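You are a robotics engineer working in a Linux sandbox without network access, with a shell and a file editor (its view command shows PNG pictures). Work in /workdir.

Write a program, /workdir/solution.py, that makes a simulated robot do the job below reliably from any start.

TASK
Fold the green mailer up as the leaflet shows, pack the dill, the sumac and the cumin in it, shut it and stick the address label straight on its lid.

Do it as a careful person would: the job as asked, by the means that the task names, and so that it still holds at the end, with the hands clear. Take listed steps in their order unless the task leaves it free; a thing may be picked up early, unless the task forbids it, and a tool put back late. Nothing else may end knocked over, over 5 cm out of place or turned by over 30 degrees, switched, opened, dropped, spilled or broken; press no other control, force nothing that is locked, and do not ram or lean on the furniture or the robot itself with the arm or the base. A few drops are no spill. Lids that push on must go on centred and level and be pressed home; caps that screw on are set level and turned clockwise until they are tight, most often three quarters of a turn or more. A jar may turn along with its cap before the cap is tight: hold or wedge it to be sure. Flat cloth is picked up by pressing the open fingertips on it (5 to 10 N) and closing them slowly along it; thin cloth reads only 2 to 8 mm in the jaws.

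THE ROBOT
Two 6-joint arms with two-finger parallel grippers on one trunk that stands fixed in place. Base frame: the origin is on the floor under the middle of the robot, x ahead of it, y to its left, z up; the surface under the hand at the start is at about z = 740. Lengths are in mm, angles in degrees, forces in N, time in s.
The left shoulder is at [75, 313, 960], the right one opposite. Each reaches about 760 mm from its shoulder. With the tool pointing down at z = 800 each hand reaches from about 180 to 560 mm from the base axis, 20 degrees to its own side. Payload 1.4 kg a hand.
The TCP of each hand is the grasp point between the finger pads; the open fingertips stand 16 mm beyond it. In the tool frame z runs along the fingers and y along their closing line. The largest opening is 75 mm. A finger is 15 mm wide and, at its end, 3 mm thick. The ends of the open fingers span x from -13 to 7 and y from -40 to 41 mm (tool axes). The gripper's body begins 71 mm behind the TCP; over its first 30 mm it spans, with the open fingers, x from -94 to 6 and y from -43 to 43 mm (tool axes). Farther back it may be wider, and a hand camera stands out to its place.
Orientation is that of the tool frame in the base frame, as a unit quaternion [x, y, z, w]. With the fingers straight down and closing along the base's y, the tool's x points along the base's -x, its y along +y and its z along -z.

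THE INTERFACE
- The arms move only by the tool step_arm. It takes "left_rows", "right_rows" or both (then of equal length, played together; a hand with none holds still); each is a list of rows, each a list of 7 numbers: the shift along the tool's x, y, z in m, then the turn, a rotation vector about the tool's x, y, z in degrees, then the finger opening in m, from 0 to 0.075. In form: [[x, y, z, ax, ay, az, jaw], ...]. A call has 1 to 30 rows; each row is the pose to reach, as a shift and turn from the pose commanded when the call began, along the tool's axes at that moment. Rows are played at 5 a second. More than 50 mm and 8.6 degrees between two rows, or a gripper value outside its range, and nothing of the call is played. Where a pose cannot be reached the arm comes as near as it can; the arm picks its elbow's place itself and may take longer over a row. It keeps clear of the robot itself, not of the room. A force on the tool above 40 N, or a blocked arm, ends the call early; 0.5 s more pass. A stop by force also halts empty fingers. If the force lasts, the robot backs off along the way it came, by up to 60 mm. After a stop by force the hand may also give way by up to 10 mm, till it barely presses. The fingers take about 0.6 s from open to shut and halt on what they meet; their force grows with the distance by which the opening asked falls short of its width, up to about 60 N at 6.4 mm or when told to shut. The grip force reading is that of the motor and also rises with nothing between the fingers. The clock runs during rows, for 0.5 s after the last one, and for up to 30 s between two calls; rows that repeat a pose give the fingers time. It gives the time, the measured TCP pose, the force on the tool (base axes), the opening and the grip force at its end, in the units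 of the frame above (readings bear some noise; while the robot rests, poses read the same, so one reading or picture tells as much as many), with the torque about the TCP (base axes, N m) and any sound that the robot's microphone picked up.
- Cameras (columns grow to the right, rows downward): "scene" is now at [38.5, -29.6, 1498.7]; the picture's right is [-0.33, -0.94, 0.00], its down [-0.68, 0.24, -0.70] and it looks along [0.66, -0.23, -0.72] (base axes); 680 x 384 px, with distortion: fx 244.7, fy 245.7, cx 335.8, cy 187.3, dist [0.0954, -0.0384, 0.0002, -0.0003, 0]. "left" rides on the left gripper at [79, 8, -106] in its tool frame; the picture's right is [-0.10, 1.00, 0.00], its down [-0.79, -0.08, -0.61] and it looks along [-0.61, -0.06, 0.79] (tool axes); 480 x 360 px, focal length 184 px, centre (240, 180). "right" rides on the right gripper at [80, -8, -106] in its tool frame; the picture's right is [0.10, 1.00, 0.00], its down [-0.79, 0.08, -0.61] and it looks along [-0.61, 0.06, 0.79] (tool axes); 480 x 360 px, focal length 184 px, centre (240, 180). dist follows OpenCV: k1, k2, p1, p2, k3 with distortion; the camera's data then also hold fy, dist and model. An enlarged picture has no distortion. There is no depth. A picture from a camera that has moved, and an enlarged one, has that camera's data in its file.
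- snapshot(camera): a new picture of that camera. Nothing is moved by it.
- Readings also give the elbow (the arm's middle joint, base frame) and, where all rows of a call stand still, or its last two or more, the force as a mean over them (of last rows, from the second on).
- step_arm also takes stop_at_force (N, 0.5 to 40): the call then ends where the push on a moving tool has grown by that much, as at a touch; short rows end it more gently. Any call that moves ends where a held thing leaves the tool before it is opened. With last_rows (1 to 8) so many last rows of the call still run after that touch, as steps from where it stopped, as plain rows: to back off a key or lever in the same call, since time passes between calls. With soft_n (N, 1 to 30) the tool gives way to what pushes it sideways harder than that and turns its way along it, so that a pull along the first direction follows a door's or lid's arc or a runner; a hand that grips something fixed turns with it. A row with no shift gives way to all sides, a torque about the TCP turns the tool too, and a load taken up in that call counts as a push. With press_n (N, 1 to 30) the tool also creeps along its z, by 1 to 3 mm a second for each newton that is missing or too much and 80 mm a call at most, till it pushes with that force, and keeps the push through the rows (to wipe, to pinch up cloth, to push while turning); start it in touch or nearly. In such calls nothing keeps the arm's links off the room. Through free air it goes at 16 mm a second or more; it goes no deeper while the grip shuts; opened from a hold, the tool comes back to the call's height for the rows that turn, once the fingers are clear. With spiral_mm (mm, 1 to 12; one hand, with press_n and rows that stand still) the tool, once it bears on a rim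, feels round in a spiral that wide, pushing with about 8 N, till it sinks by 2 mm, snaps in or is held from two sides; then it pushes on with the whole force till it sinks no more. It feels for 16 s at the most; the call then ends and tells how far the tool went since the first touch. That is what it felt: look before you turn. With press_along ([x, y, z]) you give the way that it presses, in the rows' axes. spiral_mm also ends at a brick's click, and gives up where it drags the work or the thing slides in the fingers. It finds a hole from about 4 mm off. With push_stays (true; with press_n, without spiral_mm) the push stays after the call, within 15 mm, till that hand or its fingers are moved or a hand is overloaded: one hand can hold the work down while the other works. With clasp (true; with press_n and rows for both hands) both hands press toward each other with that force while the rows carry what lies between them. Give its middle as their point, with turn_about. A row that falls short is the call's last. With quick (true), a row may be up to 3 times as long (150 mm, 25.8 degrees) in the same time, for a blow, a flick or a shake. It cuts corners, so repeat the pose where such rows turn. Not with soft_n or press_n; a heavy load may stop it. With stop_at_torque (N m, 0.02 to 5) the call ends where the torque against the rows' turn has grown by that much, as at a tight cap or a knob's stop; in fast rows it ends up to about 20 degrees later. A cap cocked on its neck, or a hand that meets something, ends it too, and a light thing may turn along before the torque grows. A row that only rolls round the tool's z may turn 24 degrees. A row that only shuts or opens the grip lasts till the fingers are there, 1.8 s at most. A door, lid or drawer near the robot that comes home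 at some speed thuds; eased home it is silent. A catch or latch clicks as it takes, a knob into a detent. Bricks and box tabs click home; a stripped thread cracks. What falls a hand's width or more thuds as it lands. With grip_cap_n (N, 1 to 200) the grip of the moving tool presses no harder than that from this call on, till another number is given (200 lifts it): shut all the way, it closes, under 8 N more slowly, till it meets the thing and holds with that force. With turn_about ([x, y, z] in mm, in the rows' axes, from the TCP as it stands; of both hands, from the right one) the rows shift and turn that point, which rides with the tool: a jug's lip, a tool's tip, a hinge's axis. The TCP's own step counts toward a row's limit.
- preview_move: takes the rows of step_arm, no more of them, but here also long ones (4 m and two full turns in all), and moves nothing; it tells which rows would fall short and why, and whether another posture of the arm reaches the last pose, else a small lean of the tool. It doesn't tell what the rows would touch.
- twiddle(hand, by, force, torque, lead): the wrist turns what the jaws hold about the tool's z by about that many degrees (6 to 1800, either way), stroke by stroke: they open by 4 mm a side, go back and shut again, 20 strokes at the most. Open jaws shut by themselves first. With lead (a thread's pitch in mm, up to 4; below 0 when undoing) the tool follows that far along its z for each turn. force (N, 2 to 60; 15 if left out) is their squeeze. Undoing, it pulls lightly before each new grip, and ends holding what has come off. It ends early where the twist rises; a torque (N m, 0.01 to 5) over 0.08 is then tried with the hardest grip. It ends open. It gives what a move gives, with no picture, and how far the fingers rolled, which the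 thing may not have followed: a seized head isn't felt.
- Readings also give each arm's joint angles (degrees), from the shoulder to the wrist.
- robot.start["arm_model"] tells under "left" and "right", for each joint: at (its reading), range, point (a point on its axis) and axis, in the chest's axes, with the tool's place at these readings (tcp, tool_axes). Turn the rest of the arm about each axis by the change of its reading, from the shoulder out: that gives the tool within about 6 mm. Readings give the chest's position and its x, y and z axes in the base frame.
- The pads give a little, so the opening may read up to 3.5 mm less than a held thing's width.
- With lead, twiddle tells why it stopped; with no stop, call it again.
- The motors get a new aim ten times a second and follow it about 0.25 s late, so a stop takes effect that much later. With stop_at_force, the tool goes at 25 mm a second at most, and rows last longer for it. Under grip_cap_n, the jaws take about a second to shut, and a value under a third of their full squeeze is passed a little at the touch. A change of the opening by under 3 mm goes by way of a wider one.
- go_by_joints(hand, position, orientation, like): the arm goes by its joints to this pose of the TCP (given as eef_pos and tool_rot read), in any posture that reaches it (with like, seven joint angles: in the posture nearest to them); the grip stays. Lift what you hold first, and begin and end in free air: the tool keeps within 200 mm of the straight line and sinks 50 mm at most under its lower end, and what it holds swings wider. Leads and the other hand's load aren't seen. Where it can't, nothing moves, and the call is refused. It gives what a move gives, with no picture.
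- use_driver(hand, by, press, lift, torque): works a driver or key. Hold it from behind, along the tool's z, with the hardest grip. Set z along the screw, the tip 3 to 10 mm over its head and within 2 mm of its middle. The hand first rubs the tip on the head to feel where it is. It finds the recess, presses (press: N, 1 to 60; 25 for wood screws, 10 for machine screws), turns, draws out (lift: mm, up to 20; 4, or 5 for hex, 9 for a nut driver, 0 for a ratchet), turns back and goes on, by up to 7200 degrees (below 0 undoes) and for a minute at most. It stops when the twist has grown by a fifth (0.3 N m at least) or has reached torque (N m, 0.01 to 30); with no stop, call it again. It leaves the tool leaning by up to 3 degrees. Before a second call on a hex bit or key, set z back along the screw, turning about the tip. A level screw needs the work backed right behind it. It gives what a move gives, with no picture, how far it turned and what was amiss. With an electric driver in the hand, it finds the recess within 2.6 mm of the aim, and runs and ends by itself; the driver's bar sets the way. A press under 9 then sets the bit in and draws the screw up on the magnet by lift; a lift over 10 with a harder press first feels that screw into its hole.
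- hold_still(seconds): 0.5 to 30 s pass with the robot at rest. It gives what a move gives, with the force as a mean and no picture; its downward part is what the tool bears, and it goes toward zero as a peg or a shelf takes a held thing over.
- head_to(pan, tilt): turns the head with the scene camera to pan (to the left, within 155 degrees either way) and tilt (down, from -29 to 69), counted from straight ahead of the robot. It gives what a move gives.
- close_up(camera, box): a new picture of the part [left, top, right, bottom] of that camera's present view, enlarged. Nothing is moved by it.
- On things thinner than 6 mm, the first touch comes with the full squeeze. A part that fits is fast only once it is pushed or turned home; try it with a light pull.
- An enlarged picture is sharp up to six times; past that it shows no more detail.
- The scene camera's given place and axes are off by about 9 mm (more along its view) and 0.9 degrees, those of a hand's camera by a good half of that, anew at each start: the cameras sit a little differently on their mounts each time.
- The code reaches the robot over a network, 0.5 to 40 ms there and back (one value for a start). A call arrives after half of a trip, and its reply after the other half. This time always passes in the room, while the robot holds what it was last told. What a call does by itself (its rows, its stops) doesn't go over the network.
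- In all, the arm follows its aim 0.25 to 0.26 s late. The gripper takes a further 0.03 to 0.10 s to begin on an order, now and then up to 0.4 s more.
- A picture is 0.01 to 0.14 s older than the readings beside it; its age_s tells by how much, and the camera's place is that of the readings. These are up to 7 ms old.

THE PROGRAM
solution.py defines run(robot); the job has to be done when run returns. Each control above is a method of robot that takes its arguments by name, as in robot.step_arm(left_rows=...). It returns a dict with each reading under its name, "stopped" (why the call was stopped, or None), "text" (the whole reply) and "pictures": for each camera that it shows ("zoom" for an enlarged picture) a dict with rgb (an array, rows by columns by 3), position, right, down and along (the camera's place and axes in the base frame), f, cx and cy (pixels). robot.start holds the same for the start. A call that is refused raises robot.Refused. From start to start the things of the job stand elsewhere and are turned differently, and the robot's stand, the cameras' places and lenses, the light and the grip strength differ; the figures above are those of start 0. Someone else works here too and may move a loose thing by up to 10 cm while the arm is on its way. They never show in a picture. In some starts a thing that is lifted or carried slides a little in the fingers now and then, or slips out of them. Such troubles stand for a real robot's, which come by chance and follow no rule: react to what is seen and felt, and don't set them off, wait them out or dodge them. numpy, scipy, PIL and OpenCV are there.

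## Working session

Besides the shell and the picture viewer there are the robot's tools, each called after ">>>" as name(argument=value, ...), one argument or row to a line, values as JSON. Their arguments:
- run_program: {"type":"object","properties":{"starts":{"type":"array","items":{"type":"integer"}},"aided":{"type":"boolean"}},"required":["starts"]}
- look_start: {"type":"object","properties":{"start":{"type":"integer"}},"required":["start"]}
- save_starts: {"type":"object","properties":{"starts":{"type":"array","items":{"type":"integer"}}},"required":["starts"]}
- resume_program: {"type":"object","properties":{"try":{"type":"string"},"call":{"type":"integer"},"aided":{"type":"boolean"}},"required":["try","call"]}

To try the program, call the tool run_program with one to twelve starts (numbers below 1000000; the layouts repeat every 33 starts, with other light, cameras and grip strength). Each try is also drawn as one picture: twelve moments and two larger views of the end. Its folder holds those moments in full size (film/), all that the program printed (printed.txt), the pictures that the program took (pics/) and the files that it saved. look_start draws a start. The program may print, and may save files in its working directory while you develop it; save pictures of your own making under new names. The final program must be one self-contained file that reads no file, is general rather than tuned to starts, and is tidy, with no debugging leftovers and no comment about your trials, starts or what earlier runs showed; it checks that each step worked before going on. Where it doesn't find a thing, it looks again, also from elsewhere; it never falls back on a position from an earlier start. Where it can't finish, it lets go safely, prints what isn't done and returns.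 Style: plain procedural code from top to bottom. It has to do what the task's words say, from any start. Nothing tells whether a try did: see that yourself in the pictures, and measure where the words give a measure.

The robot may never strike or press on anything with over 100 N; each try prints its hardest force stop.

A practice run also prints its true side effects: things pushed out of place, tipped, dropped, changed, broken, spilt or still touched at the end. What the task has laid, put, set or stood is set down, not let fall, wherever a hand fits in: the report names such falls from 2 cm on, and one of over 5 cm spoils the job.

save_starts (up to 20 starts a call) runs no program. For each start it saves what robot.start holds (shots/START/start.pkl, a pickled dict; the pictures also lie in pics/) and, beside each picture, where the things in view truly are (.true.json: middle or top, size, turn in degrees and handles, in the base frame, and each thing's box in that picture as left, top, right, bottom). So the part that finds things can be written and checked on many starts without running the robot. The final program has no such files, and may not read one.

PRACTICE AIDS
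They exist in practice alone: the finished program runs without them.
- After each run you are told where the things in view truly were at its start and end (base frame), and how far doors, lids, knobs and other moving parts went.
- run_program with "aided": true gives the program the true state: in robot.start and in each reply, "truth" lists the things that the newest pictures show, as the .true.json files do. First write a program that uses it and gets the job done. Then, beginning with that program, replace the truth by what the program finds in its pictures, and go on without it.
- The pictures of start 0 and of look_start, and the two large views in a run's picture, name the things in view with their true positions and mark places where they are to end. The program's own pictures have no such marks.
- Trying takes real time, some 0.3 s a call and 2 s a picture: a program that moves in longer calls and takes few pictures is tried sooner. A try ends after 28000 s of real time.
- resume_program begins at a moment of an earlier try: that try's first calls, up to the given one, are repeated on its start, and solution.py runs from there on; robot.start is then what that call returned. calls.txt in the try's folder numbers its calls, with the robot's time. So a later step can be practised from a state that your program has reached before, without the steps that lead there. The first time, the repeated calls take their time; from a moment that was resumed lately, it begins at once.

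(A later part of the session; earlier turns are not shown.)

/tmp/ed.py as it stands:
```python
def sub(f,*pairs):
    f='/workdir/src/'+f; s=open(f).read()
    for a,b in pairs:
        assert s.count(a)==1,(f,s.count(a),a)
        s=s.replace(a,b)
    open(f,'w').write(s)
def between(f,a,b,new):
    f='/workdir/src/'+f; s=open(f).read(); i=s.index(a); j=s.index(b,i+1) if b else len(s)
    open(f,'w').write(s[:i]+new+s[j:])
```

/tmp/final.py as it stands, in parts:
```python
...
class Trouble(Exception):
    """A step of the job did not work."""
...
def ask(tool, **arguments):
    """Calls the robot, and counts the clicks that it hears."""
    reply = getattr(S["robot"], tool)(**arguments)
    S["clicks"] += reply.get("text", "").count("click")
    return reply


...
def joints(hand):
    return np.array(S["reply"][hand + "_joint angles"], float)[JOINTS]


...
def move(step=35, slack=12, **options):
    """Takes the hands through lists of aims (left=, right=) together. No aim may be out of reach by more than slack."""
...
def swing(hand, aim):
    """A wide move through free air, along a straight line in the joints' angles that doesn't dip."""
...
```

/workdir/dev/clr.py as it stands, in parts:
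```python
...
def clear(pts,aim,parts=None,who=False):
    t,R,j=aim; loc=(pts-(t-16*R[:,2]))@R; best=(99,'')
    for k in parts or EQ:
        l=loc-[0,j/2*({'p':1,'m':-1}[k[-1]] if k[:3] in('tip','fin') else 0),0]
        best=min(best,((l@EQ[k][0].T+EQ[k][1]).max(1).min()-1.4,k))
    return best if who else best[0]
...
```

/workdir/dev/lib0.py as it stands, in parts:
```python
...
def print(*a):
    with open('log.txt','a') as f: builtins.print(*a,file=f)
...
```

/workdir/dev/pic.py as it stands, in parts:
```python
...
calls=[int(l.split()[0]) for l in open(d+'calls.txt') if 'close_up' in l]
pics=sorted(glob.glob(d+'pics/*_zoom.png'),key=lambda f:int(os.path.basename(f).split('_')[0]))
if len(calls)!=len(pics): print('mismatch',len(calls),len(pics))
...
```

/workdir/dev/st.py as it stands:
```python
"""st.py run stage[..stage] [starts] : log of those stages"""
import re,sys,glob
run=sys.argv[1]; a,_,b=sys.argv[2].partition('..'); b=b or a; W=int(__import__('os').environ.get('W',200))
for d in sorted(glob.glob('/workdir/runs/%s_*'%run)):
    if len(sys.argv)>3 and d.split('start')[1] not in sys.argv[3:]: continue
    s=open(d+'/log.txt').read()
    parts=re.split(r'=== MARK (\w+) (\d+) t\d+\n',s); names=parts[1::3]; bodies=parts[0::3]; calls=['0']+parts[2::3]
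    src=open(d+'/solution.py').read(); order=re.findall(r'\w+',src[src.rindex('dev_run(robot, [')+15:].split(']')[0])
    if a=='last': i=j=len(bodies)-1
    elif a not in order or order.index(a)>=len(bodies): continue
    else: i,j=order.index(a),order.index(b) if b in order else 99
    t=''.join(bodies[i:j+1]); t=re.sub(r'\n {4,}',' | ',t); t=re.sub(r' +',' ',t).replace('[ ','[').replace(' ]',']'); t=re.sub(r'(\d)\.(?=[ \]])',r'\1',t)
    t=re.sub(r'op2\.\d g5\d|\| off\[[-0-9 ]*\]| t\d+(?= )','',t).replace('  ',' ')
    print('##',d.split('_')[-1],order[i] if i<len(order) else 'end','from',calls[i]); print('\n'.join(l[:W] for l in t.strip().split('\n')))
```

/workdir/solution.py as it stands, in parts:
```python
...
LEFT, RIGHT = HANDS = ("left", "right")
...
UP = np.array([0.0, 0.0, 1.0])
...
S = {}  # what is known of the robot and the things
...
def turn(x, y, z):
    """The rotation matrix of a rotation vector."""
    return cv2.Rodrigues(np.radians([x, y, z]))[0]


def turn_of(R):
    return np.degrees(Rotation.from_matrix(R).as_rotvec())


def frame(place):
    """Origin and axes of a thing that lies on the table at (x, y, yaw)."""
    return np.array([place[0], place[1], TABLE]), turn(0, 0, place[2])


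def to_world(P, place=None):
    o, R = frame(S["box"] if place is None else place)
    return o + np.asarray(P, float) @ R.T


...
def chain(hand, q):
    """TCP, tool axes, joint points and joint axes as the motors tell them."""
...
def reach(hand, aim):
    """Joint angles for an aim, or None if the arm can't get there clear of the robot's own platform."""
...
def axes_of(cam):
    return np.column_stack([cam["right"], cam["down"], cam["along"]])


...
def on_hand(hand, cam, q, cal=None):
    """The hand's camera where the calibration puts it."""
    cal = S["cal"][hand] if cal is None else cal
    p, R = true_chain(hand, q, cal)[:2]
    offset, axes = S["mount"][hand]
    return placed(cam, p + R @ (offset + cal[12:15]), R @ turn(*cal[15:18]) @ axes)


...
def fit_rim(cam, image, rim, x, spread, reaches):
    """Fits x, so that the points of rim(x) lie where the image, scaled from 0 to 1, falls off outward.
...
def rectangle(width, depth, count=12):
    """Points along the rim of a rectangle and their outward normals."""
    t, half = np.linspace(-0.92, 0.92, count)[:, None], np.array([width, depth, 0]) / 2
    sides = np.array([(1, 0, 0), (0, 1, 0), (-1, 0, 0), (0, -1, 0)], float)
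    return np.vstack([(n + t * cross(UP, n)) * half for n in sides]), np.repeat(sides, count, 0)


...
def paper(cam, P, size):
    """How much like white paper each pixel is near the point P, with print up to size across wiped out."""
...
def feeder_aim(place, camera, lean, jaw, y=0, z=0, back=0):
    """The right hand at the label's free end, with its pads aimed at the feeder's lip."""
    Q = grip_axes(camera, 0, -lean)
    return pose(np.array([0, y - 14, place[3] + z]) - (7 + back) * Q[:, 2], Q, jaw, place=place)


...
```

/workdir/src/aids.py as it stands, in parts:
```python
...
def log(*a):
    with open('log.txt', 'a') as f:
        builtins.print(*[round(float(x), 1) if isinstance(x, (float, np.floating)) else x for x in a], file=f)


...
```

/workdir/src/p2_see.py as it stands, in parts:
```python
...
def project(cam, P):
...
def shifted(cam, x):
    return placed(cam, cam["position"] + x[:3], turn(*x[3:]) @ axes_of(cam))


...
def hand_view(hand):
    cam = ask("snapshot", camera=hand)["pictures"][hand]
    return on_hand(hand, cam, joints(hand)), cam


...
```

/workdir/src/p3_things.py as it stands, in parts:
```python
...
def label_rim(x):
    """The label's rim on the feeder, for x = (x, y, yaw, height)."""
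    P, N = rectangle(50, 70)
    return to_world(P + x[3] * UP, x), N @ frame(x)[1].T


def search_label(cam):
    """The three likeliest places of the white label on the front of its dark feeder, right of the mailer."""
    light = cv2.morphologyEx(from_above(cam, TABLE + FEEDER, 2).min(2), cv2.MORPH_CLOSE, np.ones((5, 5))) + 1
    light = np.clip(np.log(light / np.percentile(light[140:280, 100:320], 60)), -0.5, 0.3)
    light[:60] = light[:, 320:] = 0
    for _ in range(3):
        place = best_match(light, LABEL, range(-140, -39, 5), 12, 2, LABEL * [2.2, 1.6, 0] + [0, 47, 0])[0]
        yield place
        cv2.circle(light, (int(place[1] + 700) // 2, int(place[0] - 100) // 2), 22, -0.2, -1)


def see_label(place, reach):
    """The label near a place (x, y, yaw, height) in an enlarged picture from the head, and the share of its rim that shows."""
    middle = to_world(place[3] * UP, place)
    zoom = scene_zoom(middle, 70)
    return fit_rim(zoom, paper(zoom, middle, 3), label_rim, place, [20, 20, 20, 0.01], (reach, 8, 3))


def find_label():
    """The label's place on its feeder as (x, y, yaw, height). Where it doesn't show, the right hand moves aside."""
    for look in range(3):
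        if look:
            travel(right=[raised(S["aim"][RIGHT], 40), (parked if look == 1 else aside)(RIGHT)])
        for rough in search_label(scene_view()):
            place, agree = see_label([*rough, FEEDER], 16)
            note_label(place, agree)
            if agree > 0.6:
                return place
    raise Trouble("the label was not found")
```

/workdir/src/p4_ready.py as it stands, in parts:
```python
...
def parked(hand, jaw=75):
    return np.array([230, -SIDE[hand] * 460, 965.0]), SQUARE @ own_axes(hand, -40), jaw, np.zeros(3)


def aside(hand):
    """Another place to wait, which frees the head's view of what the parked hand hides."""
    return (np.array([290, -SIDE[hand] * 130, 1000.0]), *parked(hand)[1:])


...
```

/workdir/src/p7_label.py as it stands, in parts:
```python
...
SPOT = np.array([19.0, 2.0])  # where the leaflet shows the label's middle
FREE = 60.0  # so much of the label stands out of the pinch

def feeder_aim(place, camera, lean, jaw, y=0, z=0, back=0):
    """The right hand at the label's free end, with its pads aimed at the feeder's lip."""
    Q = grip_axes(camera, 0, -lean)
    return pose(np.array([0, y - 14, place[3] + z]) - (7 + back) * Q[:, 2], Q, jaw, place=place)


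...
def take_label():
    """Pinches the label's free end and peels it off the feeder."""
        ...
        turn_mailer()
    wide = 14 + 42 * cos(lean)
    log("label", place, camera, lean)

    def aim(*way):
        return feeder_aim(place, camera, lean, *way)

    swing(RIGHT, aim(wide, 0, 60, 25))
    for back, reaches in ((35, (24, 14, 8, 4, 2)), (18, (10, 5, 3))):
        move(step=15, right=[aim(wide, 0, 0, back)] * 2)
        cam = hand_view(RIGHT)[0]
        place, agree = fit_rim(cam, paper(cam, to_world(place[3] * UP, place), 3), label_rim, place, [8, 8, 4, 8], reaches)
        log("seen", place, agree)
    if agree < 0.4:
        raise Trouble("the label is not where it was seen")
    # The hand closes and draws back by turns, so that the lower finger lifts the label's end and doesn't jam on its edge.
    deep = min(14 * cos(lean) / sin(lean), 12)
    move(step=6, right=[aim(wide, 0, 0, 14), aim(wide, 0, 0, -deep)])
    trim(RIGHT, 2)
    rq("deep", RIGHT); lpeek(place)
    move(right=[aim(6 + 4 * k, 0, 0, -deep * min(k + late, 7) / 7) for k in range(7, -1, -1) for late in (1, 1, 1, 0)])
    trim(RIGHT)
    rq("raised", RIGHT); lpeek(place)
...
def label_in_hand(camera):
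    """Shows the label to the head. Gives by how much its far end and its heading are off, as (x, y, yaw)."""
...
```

```bash
cd /workdir && W=170 python3 dev/st.py 073 right_wing 234 | head -40;  W=170 python3 dev/st.py 073 left_wing 255 | head -24; sed -n '/^def wing_aim/,/^def ridge_aim/p' src/p6_pack.py; grep -n "^def " src/p6_pack.py | tr '\n' ' '
```

```text
## start234 right_wing from 372
look#374 174/3 lid=-1 box[409 16 -90]
#380 hold L[-26 -48 32] e[-2 0 -1] F[0 -1 5] r[2 1 1] | look#382 148/4 box[392 144 -90]
#386 behind L[-29 -49 33] e[-4 -9 0] F[0 -2 2] R[114 86 100] e[0 2 0] F[-2 4 0] op41.0 g0
#387 bend 10 3.0 [0 0 0] L[-30 -54 32] e[-5 -14 -1] F[0 -2 3] R[114 41 95] e[2 -3 -2] F[-1 7 -2] op40.3 g0
#389 bend 30 3.1 [0 0 0] L[-30 -54 32] e[-5 -14 -1] F[0 -1 4] R[114 26 91] e[3 -5 -4] F[0 5 -2] op40.3 g0
#391 bend 52 2.2 [0 0 0] L[-30 -54 32] e[-5 -15 -1] F[-1 -2 2] R[106 11 95] e[0 -9 -1] F[-1 4 -2] op40.6 g0
#393 bend 72 1.3 [0 0 0] L[-30 -55 32] e[-5 -15 -1] F[0 -1 2] R[94 14 95] e[0 -4 0] F[1 0 2] op40.6 g0
#395 wing L[-28 -48 32] e[-5 -15 -1] F[0 -1 2] R[85 32 98] e[0 -2 2] F[1 0 2] op40.6 g0
#397 wing L[-28 -48 32] e[-5 -15 -1] F[0 0 2] R[71 32 94] e[1 -1 1] F[1 0 1] op30.6 g0
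#399 wing L[-28 -48 32] e[-5 -15 -1] F[1 -1 2] R[56 35 93] e[1 -2 1] F[3 -2 2] op19.8 g0 | look#407 198/26 right wing=23 box[384 146 -91]
#407 let L[-103 -40 115] e[0 -6 2] F[0 0 -3] op39.4 g0 R[184 -21 114] e[3 -4 -1] F[0 1 -2] op39.4 g0
TROUBLE #408 right_wing the right wing crease stands at only 23 degrees
UNREACH left [-188.8 -75.8 248.9] [-18.8 -4.4 103 86 62.3 -108.8] 16.8
UNREACH left [-199.8 -77.4 247.4] [-19.5 -4.1 102.7 86 63.9 -106.8] 6.0 | look#421 125/20 box[387 146 -92]
#421 hold L[-26 -47 31] e[-1 2 -2] F[-2 -2 12] 
#423 behind L[-25 -47 31] e[-1 2 -2] F[0 1 11] R[117 65 100] e[0 0 0] F[1 2 0] op41.4 g0
#424 bend 38 3.0 [0 0 0] L[-25 -47 31] e[-1 2 -2] F[0 1 11] R[114 39 94] e[2 -6 -5] F[-1 7 -1] op41.2 g0
#426 bend 54 1.9 [0 0 0] L[-25 -47 31] e[-1 2 -2] F[0 0 12] R[105 32 95] e[1 -3 -3] F[1 4 -2] op41.2 g0
#428 bend 74 1.7 [0 0 0] L[-25 -47 31] e[-1 2 -2] F[-1 0 11] R[95 30 94] e[1 -5 -3] F[2 0 2] op41.6 g0
#430 wing L[-26 -47 31] e[-1 2 -2] F[0 0 11] R[84 30 95] e[0 -3 -1] F[2 0 1] op41.6 g0
#432 wing L[-26 -47 31] e[-1 2 -2] F[0 0 12] R[71 31 92] e[1 -1 -1] F[3 0 3] op30.7 g0
#434 wing L[-26 -47 31] e[-1 2 -2] F[0 1 11] R[56 37 90] e[1 0 -2] F[4 -3 2] op19.5 g0 | look#442 166/40 right wing=55
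#442 let L[-104 -49 113] e[1 0 0] F[0 -1 -2] op39.5 g0 R[182 -25 113] e[2 -3 -2] F[0 1 -2] op39.9 g0
TROUBLE #443 right_wing the right wing crease stands at only 55 degrees
UNREACH left [-179.9 -76.6 235.1] [-16.3 -1.6 103.7 86 61.8 -107.4] 2.9
UNREACH left [-190.9 -82.3 246.6] [-19.1 -1.5 100.9 86 62.3 -110.4] 23.7
UNREACH left [-202.7 -77.8 245.2] [-20 -2.2 101.4 86 64 -108.7] 10.4 | look#451 200/29 right wing=79 | look#456 110/22 box[390 146 -91]
#456 hold L[-27 -46 31] e[-1 2 -2] F[0 1 12] 
#459 behind L[-26 -46 31] e[-1 2 -2] F[0 -2 9] R[109 36 98] e[0 -1 0] F[-1 4 -1] op41.0 g0
#460 bend 82 3.0 [0 0 0] L[-26 -46 31] e[-1 2 -2] F[-1 -1 10] R[90 34 98] e[-2 -1 2] F[3 -3 2] op41.0 g0
#462 wing L[-27 -46 31] e[-1 2 -2] F[0 -2 10] R[84 30 97] e[0 -2 1] F[0 0 3] op41.0 g0
#464 wing L[-27 -46 31] e[-1 2 -2] F[0 -2 9] R[71 29 92] e[2 -3 -1] F[1 1 2] op31.3 g0
#466 wing L[-27 -46 31] e[-1 2 -2] F[0 -1 10] R[56 36 92] e[0 0 0] F[4 -3 1] op19.5 g0
#474 let L[-105 -51 112] e[0 -2 -1] F[0 0 -3] op39.7 g0 R[184 -25 114] e[4 -5 -1] F[1 1 -1] op39.7 g0
## start255 left_wing from 412
look#417 120/9 back=100 box[392 19 -90]
#417 hold R[25 -48 31] e[0 3 -2] F[4 -2 11] 
#418 behind L[-113 68 104] e[1 -1 0] F[0 0 1] op40.5 g0 R[25 -47 31] e[0 3 -2] F[2 -2 10] 
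#419 bend 30 3.0 [0 0 0] L[-114 31 96] e[0 -10 -3] F[0 3 -1] r[-3 0 0] op40.4 g0 R[25 -47 31] e[0 3 -2] F[2 -3 10] 
#421 bend 44 1.1 [0 0 0] L[-109 25 95] e[-1 0 -1] F[-1 5 -2] op40.6 g0 R[25 -47 31] e[0 3 -2] F[2 -3 10] 
#423 bend 62 1.0 [0 0 0] L[-101 24 96] e[0 2 0] F[-1 1 1] op40.6 g0 R[25 -47 31] e[0 3 -2] F[3 -2 11] 
#425 bend 78 0.8 [0 0 0] L[-94 26 94] e[-1 3 0] F[-1 0 2] op40.6 g1 R[25 -47 31] e[0 3 -2] F[1 -2 10] 
#427 wing L[-84 23 93] e[0 3 0] F[-1 1 1] op40.6 g1 R[25 -48 31] e[0 3 -2] F[1 -3 11] 
#429 wing L[-71 26 91] e[-1 7 1] F[-1 2 2] r[3 1 0] op31.4 g1 R[25 -48 31] e[0 3 -2] F[1 -2 10] 
#431 wing L[-56 32 91] e[0 8 1] F[-2 2 2] r[2 0 0] op19.8 g1 R[25 -48 32] e[0 3 -1] F[1 -1 10] | look#439 162/23 back=93
#439 let L[-180 -21 116] e[-1 -2 1] F[0 1 -1] op40.8 g0 R[106 -53 112] e[0 -1 -1] F[-3 4 -1] op39.8 g0
TROUBLE #440 left_wing the left wing crease stands at only 1 degrees | look#448 206/23 left wing=3 | look#450 162/11 lid=-2 | look#453 148/17 box[397 20 -90]
#453 hold R[25 -49 32] e[-1 2 -1] F[0 1 13] 
#455 behind L[-114 83 99] e[0 0 -1] F[0 2 1] op41.4 g0 R[25 -49 32] e[-1 2 -1] F[1 1 12] 
#456 bend 14 3.0 [0 0 0] L[-115 53 98] e[-1 -1 -2] F[1 7 -1] op40.9 g0 R[25 -49 31] e[-1 2 -2] F[2 0 14] 
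#458 bend 26 2.7 [0 0 0] L[-112 47 98] e[1 2 -2] F[0 6 -2] op40.9 g0 R[25 -49 32] e[-1 2 -1] F[1 -1 13] 
#460 bend 40 2.6 [0 0 0] L[-110 39 98] e[0 1 -2] F[-3 5 -1] op41.2 g0 R[25 -49 32] e[-1 2 -1] F[1 0 13] 
#462 bend 56 2.4 [0 0 0] L[-105 33 97] e[-1 -1 -2] F[-2 6 -2] op41.2 g0 R[25 -49 31] e[-1 2 -2] F[2 -1 12] 
#464 bend 74 2.3 [0 0 0] L[-95 32 95] e[-1 -3 -2] F[-2 -1 3] op41.2 g0 R[25 -48 32] e[0 2 -1] F[1 0 12] op2.4 g60
#466 wing L[-84 32 95] e[1 -1 -1] F[-3 0 2] op41.3 g0 R[25 -49 32] e[0 2 -1] F[2 -1 11] 
#468 wing L[-70 30 90] e[0 -1 -2] F[-2 0 3] op30.2 g0 R[25 -49 32] e[0 2 -1] F[1 -1 12] 
#470 wing L[-55 39 89] e[0 3 -3] F[-1 -2 1] op19.1 g0 R[25 -49 32] e[0 2 -1] F[1 0 11] | look#478 160/20 left wing=83
#478 let L[-179 -17 113] e[0 2 -2] F[-1 3 0] op40.7 g0 R[107 -53 113] e[3 -1 0] F[-2 4 0] op39.8 g0
def wing_aim(hand, angle, push=0, gap=0):
    """The front finger on the outside of a wing that stands at angle, the rear finger behind the lid."""
    x = 81.7 + 32 * cos(angle) + (1.4 + gap) * sin(angle) + np.interp(angle, [0, 60, 120, 150], [0, 3.5, 3.5, 0])
    front = 32 * sin(angle) - (1.4 + gap) * cos(angle) + np.interp(angle, [0, 15, 50, 80, 100], [-3, 7, 7, 0, 0])
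    jaw = front + np.interp(angle, [100, 125], [9, 1.4]) if angle > 100 else 41
    load = push * np.array([-SIDE[hand] * sin(angle), -max(cos(angle), 0), 0])
    return lid_aim(hand, x, np.interp(angle, [60, 130], [46, 38]), front - jaw / 2, np.interp(angle, [0, 60, 130], [52, 58, 69]), jaw, load)


def fold_wing(hand):
    """The other hand holds the front wall while this one bends its side's wing in and pinches it flat to the lid."""
    holder, name, peak = other(hand), f"{hand} wing", 148
    start = max(S["fold"][name] - 5, 0)
    hold_front(holder, 91, 25, 33)
    slide(holder, berth(400, 140, 312 if hand == RIGHT else 150), 10)
    behind, held = wing_aim(hand, start, gap=14), S["box"] - where(holder)[0] * [1, 1, 0]
    travel(**{hand: [lid_aim(hand, 185, 70, 50, 48, 41), shifted_aim(behind, [SIDE[hand] * 45, 0, 12]), behind]})
    trim(hand)
    rq("behind", *HANDS)
    bend(hand, lambda angle, push=0: wing_aim(hand, angle, push), start, 72, 3, False)
    for part in np.split(np.linspace(76, peak, 9), 3):
        S["box"] = held + where(holder)[0] * [1, 1, 0]
        move(step=8, **{hand: [wing_aim(hand, a, np.interp(a, [100, 140], [1.5, 1])) for a in part]})
        rq("wing", *HANDS); peek((SIDE[hand] * 60, 40, 100), 90)
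    wait(3)
    peek((SIDE[hand] * 60, 40, 100), 90)
    move(step=20, **{hand: [wing_aim(hand, a) for a in (120, 95, 75)]})
    move(step=30, **{hand: [changed(hand, [SIDE[hand] * 55, 0, 30]), beside(hand)]})
    let_go(holder)
    locate({name: 86}, {name: 55})
    rq("let", *HANDS); peek((0, 50, 100), 130)
    need(name, 75)


def right_wing():
    fold_wing(RIGHT)


def left_wing():
    fold_wing(LEFT)


def ridge_aim(angle, load=1, gap=0):
5:def tin_aim(P, heading, lean, jaw, lift=0, tilt=(0, 0, 0)): 13:def to_shoulder(P): 19:def tin_approach(name): 33:def nearer(P): 39:def sight_tin(name): 51:def fetch(name): 75:def over_mailer(x, y, lift, lean, jaw=0): 79:def at_tin(P, way, jaw, lift=0): 83:def holds_tin(): 88:def take_tin(name): 110:def pack_tin(name, slot): 137:def in_slot(name, slot): 141:def pack(): 154:def lid_aim(hand, x, h, ahead, lean, jaw, push=(0, 0, 0)): 161:def beside(hand): 165:def tuck_aim(angle, push=0, gap=0, x=-15): 171:def bend(hand, aim_at, reached, peak, push, braced): 201:def fold_tuck(): 230:def wing_aim(hand, angle, push=0, gap=0): 239:def fold_wing(hand): 264:def right_wing(): 268:def left_wing(): 272:def ridge_aim(angle, load=1, gap=0): 279:def lid_angle(): 285:def lower_lid(): 306:def backstop(push=0, gap=0, lift=0, x=0): 311:def steer_aim(lid, tuck, gap=0, x=5): 321:def home_aim(lid, lean, jaw, push, gap=0): 327:def check_shut(): 344:def shut(): 
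```

```bash
cd /workdir && cat src/p8_run.py; sed -n 1,50p src/p2_see.py; grep -n "^def fit_rim" -A32 src/p2_see.py; grep -n "^def fingertips" -A26 src/*.py; ls runs/073_start246/ | tr '\n' ' '; ls runs/073_start246/pics | grep right.png | tail -2; cat runs/072_start162/pics/092_zoom.json; cat $(ls runs/072_start162/pics/*_right.json | tail -1)
```

```text
# ---------------------------------------------------------------- the job

# Each step, how often it may be tried, the creases that it bends, and what it is called.
STEPS = [(survey, 2, (), "finding the things"),
         (calibrate_arms, 3, (), "calibrating the arms"),
         (raise_lid, 4, (), "raising the back wall"),
         (move_back, 3, (), "moving the mailer off the table's edge"),
         (raise_front, 3, (), "raising the front wall"),
         (crease_front, 3, (), "creasing the front wall"),
         (crease_back, 3, (), "creasing the back wall"),
         (left_ears, 3, ("left front ear", "left back ear"), "folding the left ears in"),
         (right_ears, 3, ("right front ear", "right back ear"), "folding the right ears in"),
         (left_side, 5, ("left outer", "left top", "left inner"), "rolling the left side in"),
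         (right_side, 4, ("right outer", "right top", "right inner"), "rolling the right side in"),
         (pack, 8, (), "packing the tins"),
         (fold_tuck, 4, ("tuck",), "bending the tuck flap"),
         (right_wing, 3, ("right wing",), "bending the right wing"),
         (left_wing, 3, ("left wing",), "bending the left wing"),
         (lower_lid, 3, ("tuck",), "lowering the lid"),
         (shut, 4, ("tuck",), "shutting the lid"),
         (put_label_on, 5, (), "putting the label on"),
         (press_label, 2, (), "pressing the label down")]


def clear_hands(keep_label):
    """Lets go, draws each hand back along its fingers and parks it."""
    S["carrying"] = False
    for hand in HANDS:
        S["q"][hand] = joints(hand)
        jaw = 0 if keep_label and hand == RIGHT else min(opening(hand) + 22, 75)
        if not is_parked(hand):
            tip, R = where(hand)
            home = unit((parked(hand)[0] - tip) * [1, 1, 0])
            ways = (tip, tip, tip - 45 * R[:, 2] + 25 * UP, tip - 55 * R[:, 2] + 70 * home + 85 * UP)
            move(step=20, slack=150, grip_cap_n=200, **{hand: [(P, R, jaw, np.zeros(3)) for P in ways[:2 if tip[2] > TABLE + 200 else 4]]})
            swing(hand, parked(hand, jaw))
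        settle(hand)


def attempt(step, tries, creases):
    """Does a step. Where that fails, it clears the hands, looks how the mailer stands and tries again."""
    before = {name: S["fold"][name] for name in ("base", "front", "back", "lid", *creases)}
    for k in range(tries):
        try:
            if k:
                clear_hands(S["label"] == "hand")
            if k and step is not survey:
                locate(before)
            step()
            return True
        except (Trouble, S["robot"].Refused, ValueError, cv2.error) as trouble:
            note_trouble(step, trouble)
            print(f"Trouble in {step.__name__}: {trouble}.")
    return False


def run(robot):
    wake_up(robot)
    for k, (step, tries, creases, _) in enumerate(STEPS):
        if not attempt(step, tries, creases):
            for _ in range(2):
                try:
                    clear_hands(False)
                except (Trouble, robot.Refused) as trouble:
                    print(f"Trouble in letting go: {trouble}.")
            print("Not done: " + ", ".join(words for *_, words in STEPS[k:]) + ".")
            return
        mark(step.__name__)
    print("The mailer is folded, packed, shut and labelled.")


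# ---------------------------------------------------------------- cameras

def project(cam, P):
    d = np.asarray(P, float) - cam["position"]
    depth = np.maximum(d @ cam["along"], 1.0)
    a, b = d @ cam["right"] / depth, d @ cam["down"] / depth
    if "dist" in cam:
        k1, k2, p1, p2, k3 = cam["dist"]
        r = np.minimum(a * a + b * b, 2.5)
        g = 1 + k1 * r + k2 * r ** 2 + k3 * r ** 3
        a, b = a * g + 2 * p1 * a * b + p2 * (r + 2 * a * a), b * g + p1 * (r + 2 * b * b) + 2 * p2 * a * b
    return np.stack([cam["cx"] + cam["f"] * a, cam["cy"] + cam.get("fy", cam["f"]) * b], -1)


def sample(image, uv):
    uv = (uv - 0.5).astype(np.float32)
    return cv2.remap(image, uv[..., 0], uv[..., 1], cv2.INTER_LINEAR, borderMode=cv2.BORDER_CONSTANT)


def axes_of(cam):
    return np.column_stack([cam["right"], cam["down"], cam["along"]])


def placed(cam, position, axes):
    return dict(cam, position=position, right=axes[:, 0], down=axes[:, 1], along=axes[:, 2])


def shifted(cam, x):
    return placed(cam, cam["position"] + x[:3], turn(*x[3:]) @ axes_of(cam))


def scene_view():
    S["wide"] = ask("snapshot", camera="scene")["pictures"]["scene"]
    return shifted(S["wide"], S["head"])


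def scene_zoom(P, radius):
    """An enlarged picture from the head of what lies within radius of the point P."""
    cam = shifted(S["wide"], S["head"])
    height, width = cam["rgb"].shape[:2]
    u, v = project(cam, P)
    down = min(height / 2, radius * cam["f"] / np.linalg.norm(P - cam["position"]))
    across = down * width / height
    u, v = np.clip(u, across, width - across), np.clip(v, down, height - down)
    reply = ask("close_up", camera="scene", box=[int(u - across), int(v - down), int(u + across), int(v + down)])
    return shifted(reply["pictures"]["zoom"], S["head"])


98:def fit_rim(cam, image, rim, x, spread, reaches):
99-    """Fits x, so that the points of rim(x) lie where the image, scaled from 0 to 1, falls off outward.
100-
101-    Gives x and the share of the rim that agrees.
102-    """
103-    x = guess = np.array(x, float)
104-    for reach in reaches:
105-        s = np.arange(-reach - 2, reach + 2.1, 0.5)
106-        uv, normal, profile, seen = across_rim(cam, image, *rim(x), s)
107-        fall = cv2.blur(profile[:, :-6] - profile[:, 6:], (3, 1))
108-        best = (fall * (1 - 0.5 * np.abs(s[3:-3]) / (reach + 1))).argmax(1)
109-        ok = seen & (fall[np.arange(len(uv)), best] > 0.2)
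110-        if ok.sum() < 10:
111-            return x, 0
112-        found = uv + s[3:-3][best, None] * normal
113-
114-        def misfit(x):
115-            return ((project(cam, rim(x)[0]) - found) * normal).sum(1)[ok]
116-
117-        x = least_squares(lambda x: np.r_[misfit(x), (x - guess) / spread / 2], x, loss="cauchy", f_scale=max(0.5, reach / 6)).x
118-    return x, (np.abs(misfit(x)) < 1.2).sum() / len(uv)
119-
120-
121-def rectangle(width, depth, count=12):
122-    """Points along the rim of a rectangle and their outward normals."""
123-    t, half = np.linspace(-0.92, 0.92, count)[:, None], np.array([width, depth, 0]) / 2
124-    sides = np.array([(1, 0, 0), (0, 1, 0), (-1, 0, 0), (0, -1, 0)], float)
125-    return np.vstack([(n + t * cross(UP, n)) * half for n in sides]), np.repeat(sides, count, 0)
126-
127-
128-def best_match(mask, polygon, yaws, border, scale=4, beside=None):
129-    """Where a flat shape fits the mask best, as (x, y, yaw), and how well.
130-
src/p2_see.py:267:def fingertips(hand, shots):
src/p2_see.py-268-    """The pixels of the two open fingertips in the hand's camera."""
src/p2_see.py-269-    image = np.percentile([cam["rgb"][..., 1] for cam, _, _ in shots], 75, axis=0).astype(np.float32)
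src/p2_see.py-270-    cam, tips = placed(shots[0][0], *S["mount"][hand]), []
src/p2_see.py-271-    for y in (-38.5, 38.5):
src/p2_see.py-272-        guess = project(cam, [5, y, TIP])
src/p2_see.py-273-        along = unit(guess - project(cam, [0, y, 0]))
src/p2_see.py-274-        across = np.array([-along[1], along[0]])
src/p2_see.py-275-        s, t = np.meshgrid(np.arange(-30, 22, 0.25), np.arange(-24, 24, 0.25), indexing="ij")
src/p2_see.py-276-        patch = sample(image, guess + s[..., None] * along + t[..., None] * across)
src/p2_see.py-277-        dark = patch < (np.percentile(patch[:40], 15) + np.percentile(patch[-60:], 30)) / 2
src/p2_see.py-278-        labels = cv2.connectedComponents(dark.astype(np.uint8))[1]
src/p2_see.py-279-        finger = labels == np.bincount(labels[:8][dark[:8]], minlength=2).argmax()
src/p2_see.py-280-        end = np.nonzero(finger.sum(1) >= 8)[0].max()
src/p2_see.py-281-        tips.append(guess + s[end, 0] * along + t[0][finger[end - 4]].mean() * across)
src/p2_see.py-282-    return np.array(tips)
src/p2_see.py-283-
src/p2_see.py-284-
src/p2_see.py-285-def fit_arm(hand, shots, tips=None):
src/p2_see.py-286-    """Fits the arm's calibration to where the blank shows its camera to have been. Gives each shot's misfit."""
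src/p2_see.py-287-    spread = np.r_[[3] * 6, 12, 12, 4, [1] * 3, [4] * 3, [0.5] * 3, [0.4] * 3]
src/p2_see.py-288-    offset, axes = S["mount"][hand]
src/p2_see.py-289-
src/p2_see.py-290-    def misfits(cal):
src/p2_see.py-291-        out = []
src/p2_see.py-292-        for cam, q, seen in shots:
src/p2_see.py-293-            guess = on_hand(hand, cam, q, cal)
calls.txt film film.png l_0042.pkl l_0066.pkl l_0068.pkl l_0071.pkl l_0073.pkl l_0075.pkl l_0077.pkl l_0085.pkl l_0091.pkl l_0093.pkl l_0096.pkl l_0098.pkl l_0100.pkl l_0102.pkl l_0104.pkl l_0106.pkl l_0120.pkl l_0124.pkl l_0131.pkl l_0133.pkl l_0141.pkl l_0143.pkl l_0146.pkl l_0158.pkl l_0170.pkl l_0173.pkl l_0175.pkl l_0179.pkl l_0181.pkl l_0193.pkl l_0202.pkl l_0205.pkl l_0213.pkl l_0217.pkl l_0224.pkl l_0240.pkl l_0250.pkl l_0257.pkl l_0276.pkl l_0294.pkl l_0309.pkl l_0325.pkl l_0328.pkl l_0333.pkl l_0357.pkl l_0360.pkl l_0363.pkl l_0389.pkl l_0392.pkl l_0398.pkl l_0424.pkl l_0427.pkl l_0440.pkl l_0443.pkl l_0476.pkl l_0485.pkl l_0489.pkl l_0514.pkl l_0532.pkl l_0546.pkl l_0551.pkl l_0553.pkl l_0568.pkl log.txt mark_calibrate_arms.pkl mark_crease_back.pkl mark_crease_front.pkl mark_fold_tuck.pkl mark_left_ears.pkl mark_left_side.pkl mark_left_wing.pkl mark_lower_lid.pkl mark_move_back.pkl mark_pack.pkl mark_put_label_on.pkl mark_raise_front.pkl mark_raise_lid.pkl mark_right_ears.pkl mark_right_side.pkl mark_right_wing.pkl mark_shut.pkl mark_survey.pkl pics printed.txt solution.py 542_right.png
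544_right.png
{"position": [209.8, -327.1, 890.5], "right": [0.5365, 0.4609, 0.7069], "down": [0.084, -0.8627, 0.4987], "along": [0.8397, -0.2083, -0.5015], "f": 552.2, "cx": 225.0, "cy": 285.0, "age_s": 0.023}{"position": [191.3, -340.6, 912.9], "right": [0.5303, 0.4615, 0.7112], "down": [0.0778, -0.8619, 0.5012], "along": [0.8442, -0.2104, -0.4929], "f": 184.1, "cx": 240.0, "cy": 180.0, "age_s": 0.035}
```

```bash
cd /workdir && cat > dev/lb.py <<'E'
import sys,glob,os,json,pickle,base64,zlib,re
sys.path.insert(0,'/workdir')
import numpy as np, cv2
import solution as M
from solution import *
def load(f):
    cam={k:np.array(v,float) if isinstance(v,list) else v for k,v in json.load(open(f[:-4]+'.json')).items()}
    cam['rgb']=cv2.imread(f)[...,::-1]; return cam
def cal_cam(cam,q0):
    off,ax=S['mount'][RIGHT]
    def res(q):
        p,R=chain(RIGHT,q)[:2]
        return np.r_[p+R@off-cam['position'],3*turn_of(R@ax@axes_of(cam).T)]
    q=least_squares(res,q0).x
    return on_hand(RIGHT,cam,q)
def rim6(x):
    P,N=rectangle(50+x[6],70+x[6]); Q=turn(x[4],x[5],0)
    return to_world((P+[0,25,0])@Q.T-[0,25,0]+x[3]*UP,x),N@frame(x)[1].T
rows=[]
for d in sorted(sum([glob.glob('/workdir/runs/%s_start*/'%r) for r in sys.argv[1:]],[])):
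    L=open(d+'log.txt').read()
    m=re.findall(r'^label \[([^\]]*)\] (\d+) (\d+)$',L,re.M)
    if len(m)!=1: continue
    place=np.array(m[0][0].split(),float); camera,lean=int(m[0][1]),int(m[0][2])
    h=re.findall(r'^in hand \[([^\]]*)\] ([\d.]+)',L,re.M)
    y=float(h[-1][0].split()[1]) if h and float(h[-1][1])>0 else np.nan
    st=pickle.loads(zlib.decompress(base64.b64decode(pickle.load(open(d+'mark_calibrate_arms.pkl','rb'))[1])))[0]
    S.clear(); S.update(st)
    q0=reach(RIGHT,feeder_aim(place,camera,lean,30))
    used=np.array(re.findall(r'^seen \[([^\]]*)\]',L,re.M)[-1].split(),float)
    fs=sorted(glob.glob(d+'pics/*_right.png'))[-1:]
    if d.split('/')[-2][:3] in('071','072'):
        n=int(os.path.basename(fs[0])[:3]); fs.append([f for f in sorted(glob.glob(d+'pics/*_zoom.png')) if int(os.path.basename(f)[:3])>n][0])
    R=feeder_aim(used,camera,lean,30)[1]; out=[]; nrm=R[:,1]*np.sign(R[2,1])
    txt=''
    for f in fs:
        cam=cal_cam(load(f),q0); z=cam['f']/184
        img=paper(cam,to_world(used[3]*UP,used),3)
        for spread in ([8,8,4,8,.001,.001,.001],[8,8,4,8,3,3,.001]):
            x,agree=fit_rim(cam,img,rim6,np.r_[used,0,0,0],np.array(spread),(int(6*z),5,3))
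            dd=to_world([0,-25,x[3]],x)-to_world([0,-25,used[3]],used)
            out.append(dd@R[:,2]); txt+=' | z%.1f ax%+.1f lat%+.1f'%(x[3],dd@R[:,2],dd@nrm)+(' t%+.1f%+.1f a%.1f'%(x[4],x[5],agree) if spread[4]>1 else '')
    rows.append([camera,lean,y,used[3],*out[:2]])
    if len(fs)>1 or y!=y: print(d.split('/')[-2].replace('start',''),camera,lean,'y%+.1f'%y,txt)
A=np.array(rows); A=A[~np.isnan(A[:,2])]
print(len(A),'sd y',A[:,2].std(),'mean',A[:,2].mean(),'corr z',np.corrcoef(A[:,2],A[:,3])[0,1],np.polyfit(A[:,3]-75,A[:,2],1),'after 6dof',(A[:,2]-A[:,5]).std(),(A[:,2]-A[:,5]).mean())
for c in (0,180):
    B=A[A[:,0]==c]; p=np.polyfit(B[:,3]-75,B[:,2],1); print(c,len(B),B[:,2].mean(),B[:,2].std(),p,(B[:,2]-np.polyval(p,B[:,3]-75)).std(),'6dof',(B[:,2]-B[:,5]).mean(),(B[:,2]-B[:,5]).std())
E
python3 dev/lb.py 067 069 070 071 072 073
```

```text
070_226 0 50 y+nan  | z78.6 ax-1.0 lat-0.5 | z76.8 ax+1.3 lat-0.9 t+1.1+0.0 a1.0
071_135 180 60 y-0.7  | z80.8 ax-0.5 lat-0.4 | z80.3 ax+0.6 lat-0.4 t+0.3-0.2 a1.0 | z80.2 ax+2.4 lat+0.5 | z78.4 ax+6.0 lat+0.6 t+0.7-1.0 a1.0
071_141 0 60 y-3.6  | z77.0 ax-0.5 lat-2.7 | z77.5 ax-1.4 lat-2.6 t+0.3-0.8 a1.0 | z77.0 ax-0.4 lat-2.7 | z75.7 ax+1.5 lat-3.1 t+0.7-0.4 a0.8
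071_144 0 60 y-3.5  | z80.5 ax-1.1 lat-0.2 | z79.3 ax+0.7 lat-0.5 t+0.8-0.1 a1.0 | z80.5 ax-1.0 lat-0.1 | z78.5 ax+2.2 lat-0.6 t+1.0-0.3 a0.8
071_164 0 60 y-7.9  | z79.4 ax-0.6 lat+0.0 | z79.4 ax-0.7 lat-0.1 t+0.2-0.3 a1.0 | z79.0 ax+1.3 lat+0.7 | z77.3 ax+4.3 lat+0.4 t+0.9+0.4 a0.9
071_175 0 60 y-1.3  | z80.0 ax-0.9 lat-2.1 | z78.7 ax+1.3 lat-2.3 t+0.8+0.3 a1.0 | z78.4 ax+2.8 lat-1.9 | z77.1 ax+4.9 lat-2.2 t+0.7+0.4 a0.7
071_215 0 60 y+1.7  | z79.1 ax-0.8 lat-1.6 | z78.3 ax+0.4 lat-1.7 t+0.6-0.1 a1.0 | z77.1 ax+2.5 lat-1.9 | z76.0 ax+4.3 lat-2.2 t+0.6+0.2 a0.9
071_218 0 50 y+nan  | z79.3 ax-2.3 lat-1.5 | z77.8 ax-0.3 lat-1.8 t+0.9-0.0 a1.0 | z79.7 ax-1.0 lat-0.0 | z77.9 ax+1.3 lat-0.4 t+1.0-0.2 a0.8
071_226 0 50 y-3.6  | z79.2 ax-1.8 lat-0.3 | z77.3 ax+0.8 lat-0.7 t+0.9+0.0 a1.0 | z79.9 ax-1.2 lat+1.1 | z77.3 ax+2.3 lat+0.7 t+1.3+0.1 a0.8
072_152 0 50 y-2.6  | z75.6 ax-0.4 lat-1.7 | z75.3 ax-0.1 lat-1.8 t+0.4-0.1 a0.9 | z75.8 ax+0.6 lat-0.5 | z74.9 ax+1.7 lat-0.8 t+0.6+0.1 a0.7
072_154 180 40 y-3.2  | z78.5 ax+0.5 lat-0.2 | z77.1 ax+2.4 lat-0.1 t+0.6-0.6 a1.0 | z78.8 ax+1.7 lat+1.7 | z77.3 ax+3.7 lat+1.9 t+0.6-1.0 a0.8
072_162 180 45 y+4.0  | z76.9 ax-0.6 lat-1.4 | z76.4 ax+0.1 lat-1.4 t+0.2-0.6 a1.0 | z75.5 ax+1.7 lat-1.1 | z75.0 ax+2.5 lat-1.0 t+0.2-0.6 a0.8
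072_173 0 50 y-5.4  | z76.8 ax+0.0 lat-1.0 | z76.3 ax+0.7 lat-1.1 t+0.4-0.1 a1.0 | z77.3 ax+1.6 lat+0.9 | z75.9 ax+3.6 lat+0.7 t+0.8+0.3 a0.8
072_215 0 60 y+1.1  | z78.9 ax-1.2 lat-1.3 | z78.0 ax+0.4 lat-1.4 t+0.6+0.1 a1.0 | z77.5 ax+2.2 lat-1.0 | z76.5 ax+3.8 lat-1.1 t+0.5+0.1 a0.9
072_218 0 50 y-6.2  | z78.0 ax-1.7 lat-1.7 | z76.8 ax-0.1 lat-1.9 t+0.7+0.2 a1.0 | z78.2 ax-0.4 lat-0.3 | z77.5 ax+0.3 lat-0.7 t+0.8-0.1 a0.7
072_226 0 50 y-2.9  | z79.0 ax-1.1 lat-0.9 | z77.1 ax+1.4 lat-1.2 t+1.2+0.1 a1.0 | z79.1 ax-0.1 lat+0.2 | z76.7 ax+3.0 lat-0.3 t+1.3+0.2 a0.8
073_246 180 60 y+nan  | z80.9 ax-0.1 lat-0.5 | z81.0 ax-0.3 lat-0.4 t-0.1-0.0 a1.0Traceback (most recent call last):
  File "/workdir/dev/lb.py", line 45, in <module>
    A=np.array(rows); A=A[~np.isnan(A[:,2])]
ValueError: setting an array element with a sequence. The requested array has an inhomogeneous shape after 1 dimensions. The detected shape was (53,) + inhomogeneous part.
```

```bash
cd /workdir && sed -n 12,22p src/p4_ready.py; grep -n "label_rim\|\"feeder\"\]" src/*.py dev/mock*.py | cut -c1-150; python3 - <<'E'
exec(open('dev/ed.py').read())
between('p2_see.py','def scene_zoom(P, radius):','def hand_view(hand):','''def enlarged(name, cam, P, radius):
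    """An enlarged picture of what lies within radius of the point P, by the camera of that name, which sees as cam does."""
    height, width = cam["rgb"].shape[:2]
    u, v = project(cam, P)
    down = min(height / 2, radius * cam["f"] / np.linalg.norm(P - cam["position"]))
    across = down * width / height
    u, v = np.clip(u, across, width - across), np.clip(v, down, height - down)
    return ask("close_up", camera=name, box=[int(u - across), int(v - down), int(u + across), int(v + down)])["pictures"]["zoom"]


def scene_zoom(P, radius):
    return shifted(enlarged("scene", shifted(S["wide"], S["head"]), P, radius), S["head"])


def hand_zoom(hand, P, radius):
    return on_hand(hand, enlarged(hand, hand_view(hand)[0], P, radius), joints(hand))


''')
E
grep -n "def hand_view" src/p2_see.py; cat dev/ed.py
```

```text
    """Tool axes in the box frame, given as for the right hand and mirrored for the left."""
    return grip_axes(camera if hand == RIGHT else 180 - camera, SIDE[hand] * lean_out, lean_y)


def parked(hand, jaw=75):
    return np.array([230, -SIDE[hand] * 460, 965.0]), SQUARE @ own_axes(hand, -40), jaw, np.zeros(3)


def aside(hand):
    """Another place to wait, which frees the head's view of what the parked hand hides."""
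    return (np.array([290, -SIDE[hand] * 130, 1000.0]), *parked(hand)[1:])
src/p3_things.py:82:def label_rim(x):
src/p3_things.py:103:    return fit_rim(zoom, paper(zoom, middle, 3), label_rim, place, [20, 20, 20, 0.01], (reach, 8, 3))
src/p4_ready.py:70:    S["feeder"] = find_label()
src/p5_fold.py:55:    feeder = to_world(rectangle(120, 122, 30)[0] + [0, 47, 0], S["feeder"])
src/p7_label.py:57:        place, agree = fit_rim(cam, paper(cam, to_world(place[3] * UP, place), 3), label_rim, place, [8, 8, 4, 8], reaches)
src/p7_label.py:123:        if see_label(S["feeder"], 16)[1] > 0.5:
57:def hand_view(hand):
def sub(f,*pairs):
    f='/workdir/src/'+f; s=open(f).read()
    for a,b in pairs:
        assert s.count(a)==1,(f,s.count(a),a)
        s=s.replace(a,b)
    open(f,'w').write(s)
def between(f,a,b,new):
    f='/workdir/src/'+f; s=open(f).read(); i=s.index(a); j=s.index(b,i+1) if b else len(s)
    open(f,'w').write(s[:i]+new+s[j:])
```

```bash
cd /workdir && python3 - <<'E'
exec(open('dev/ed.py').read())
between('p3_things.py','def label_rim(x):','def search_label(cam):','''def fit_label(cam, place, spread, reaches):
    """Fits the label's place (x, y, yaw, height), letting it tilt about its free end. Also gives the share of its rim that shows."""
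    (P, N), end = rectangle(50, 70), np.array([0, -25, 0])

    def rim(x):
        return to_world((P - end) @ turn(*x[4:], 0).T + end + x[3] * UP, x), N @ frame(x)[1].T

    x, agree = fit_rim(cam, paper(cam, to_world(place[3] * UP, place), 3), rim, [*place, 0, 0], spread, reaches)
    return x[:4], agree


''')
sub('p3_things.py',('''    middle = to_world(place[3] * UP, place)
    zoom = scene_zoom(middle, 70)
    return fit_rim(zoom, paper(zoom, middle, 3), label_rim, place, [20, 20, 20, 0.01], (reach, 8, 3))
''','''    return fit_label(scene_zoom(to_world(place[3] * UP, place), 70), place, [20, 20, 20, 0.01, 0.01, 0.01], (reach, 8, 3))
'''),
('''(parked if look == 1 else aside)(RIGHT)])''','''(parked if look == 1 else aside)(RIGHT, S["aim"][RIGHT][2])])'''))
sub('p4_ready.py',('def aside(hand):','def aside(hand, jaw=75):'),('*parked(hand)[1:])','*parked(hand, jaw)[1:])'))
sub('p7_label.py',
('''    for back, reaches in ((35, (24, 14, 8, 4, 2)), (18, (10, 5, 3))):
        move(step=15, right=[aim(wide, 0, 0, back)] * 2)
        cam = hand_view(RIGHT)[0]
        place, agree = fit_rim(cam, paper(cam, to_world(place[3] * UP, place), 3), label_rim, place, [8, 8, 4, 8], reaches)
        log("seen", place, agree)
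    if agree < 0.4:
''','''    move(step=15, right=[aim(wide, 0, 0, 35)] * 2)
    place = fit_label(hand_view(RIGHT)[0], place, [8, 8, 4, 8, 0.01, 0.01], (24, 14, 8, 4, 2))[0]
    log("seen", place)
    move(step=15, right=[aim(wide, 0, 0, 18)] * 2)
    place, agree = fit_label(hand_zoom(RIGHT, to_world(place[3] * UP, place), 50), place, [8, 8, 4, 8, 3, 3], (24, 12, 5, 3))
    log("seen", place, agree)
    if agree < 0.35:
'''),
("- (7 + back) * Q[:, 2]","- (9 + back) * Q[:, 2]"),("FREE = 60.0","FREE = 57.0"),
('''        if see_label(S["feeder"], 16)[1] > 0.5:
            S["label"] = "feeder"
            raise Trouble("the label stayed on its feeder")
        print("The label does not show in the hand; it is laid as it was gripped.")
        error = np.zeros(3)
''','''        swing(RIGHT, parked(RIGHT, 0))
        find_label()
        S["label"] = "feeder"
        raise Trouble("the label stayed on its feeder")
'''))
sub('p8_run.py',('(right_wing, 3,','(right_wing, 4,'),('(left_wing, 3,','(left_wing, 4,'))
E
cat > src/x.py <<'E'
def turn_mailer():
    pass


def lpeek(place=None):
    ask("close_up", camera="right", box=[185, 85, 305, 205])


def x_step():
    take_label()
    log('bias', S['bias'][RIGHT])
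    label_in_hand(S["camera side"])
    ask("head_to", pan=140, tilt=-20)
    swing(RIGHT, parked(RIGHT, 0))
E
python3 dev/build.py survey,calibrate_arms,x_step
```

```text
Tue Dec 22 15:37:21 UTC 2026
```

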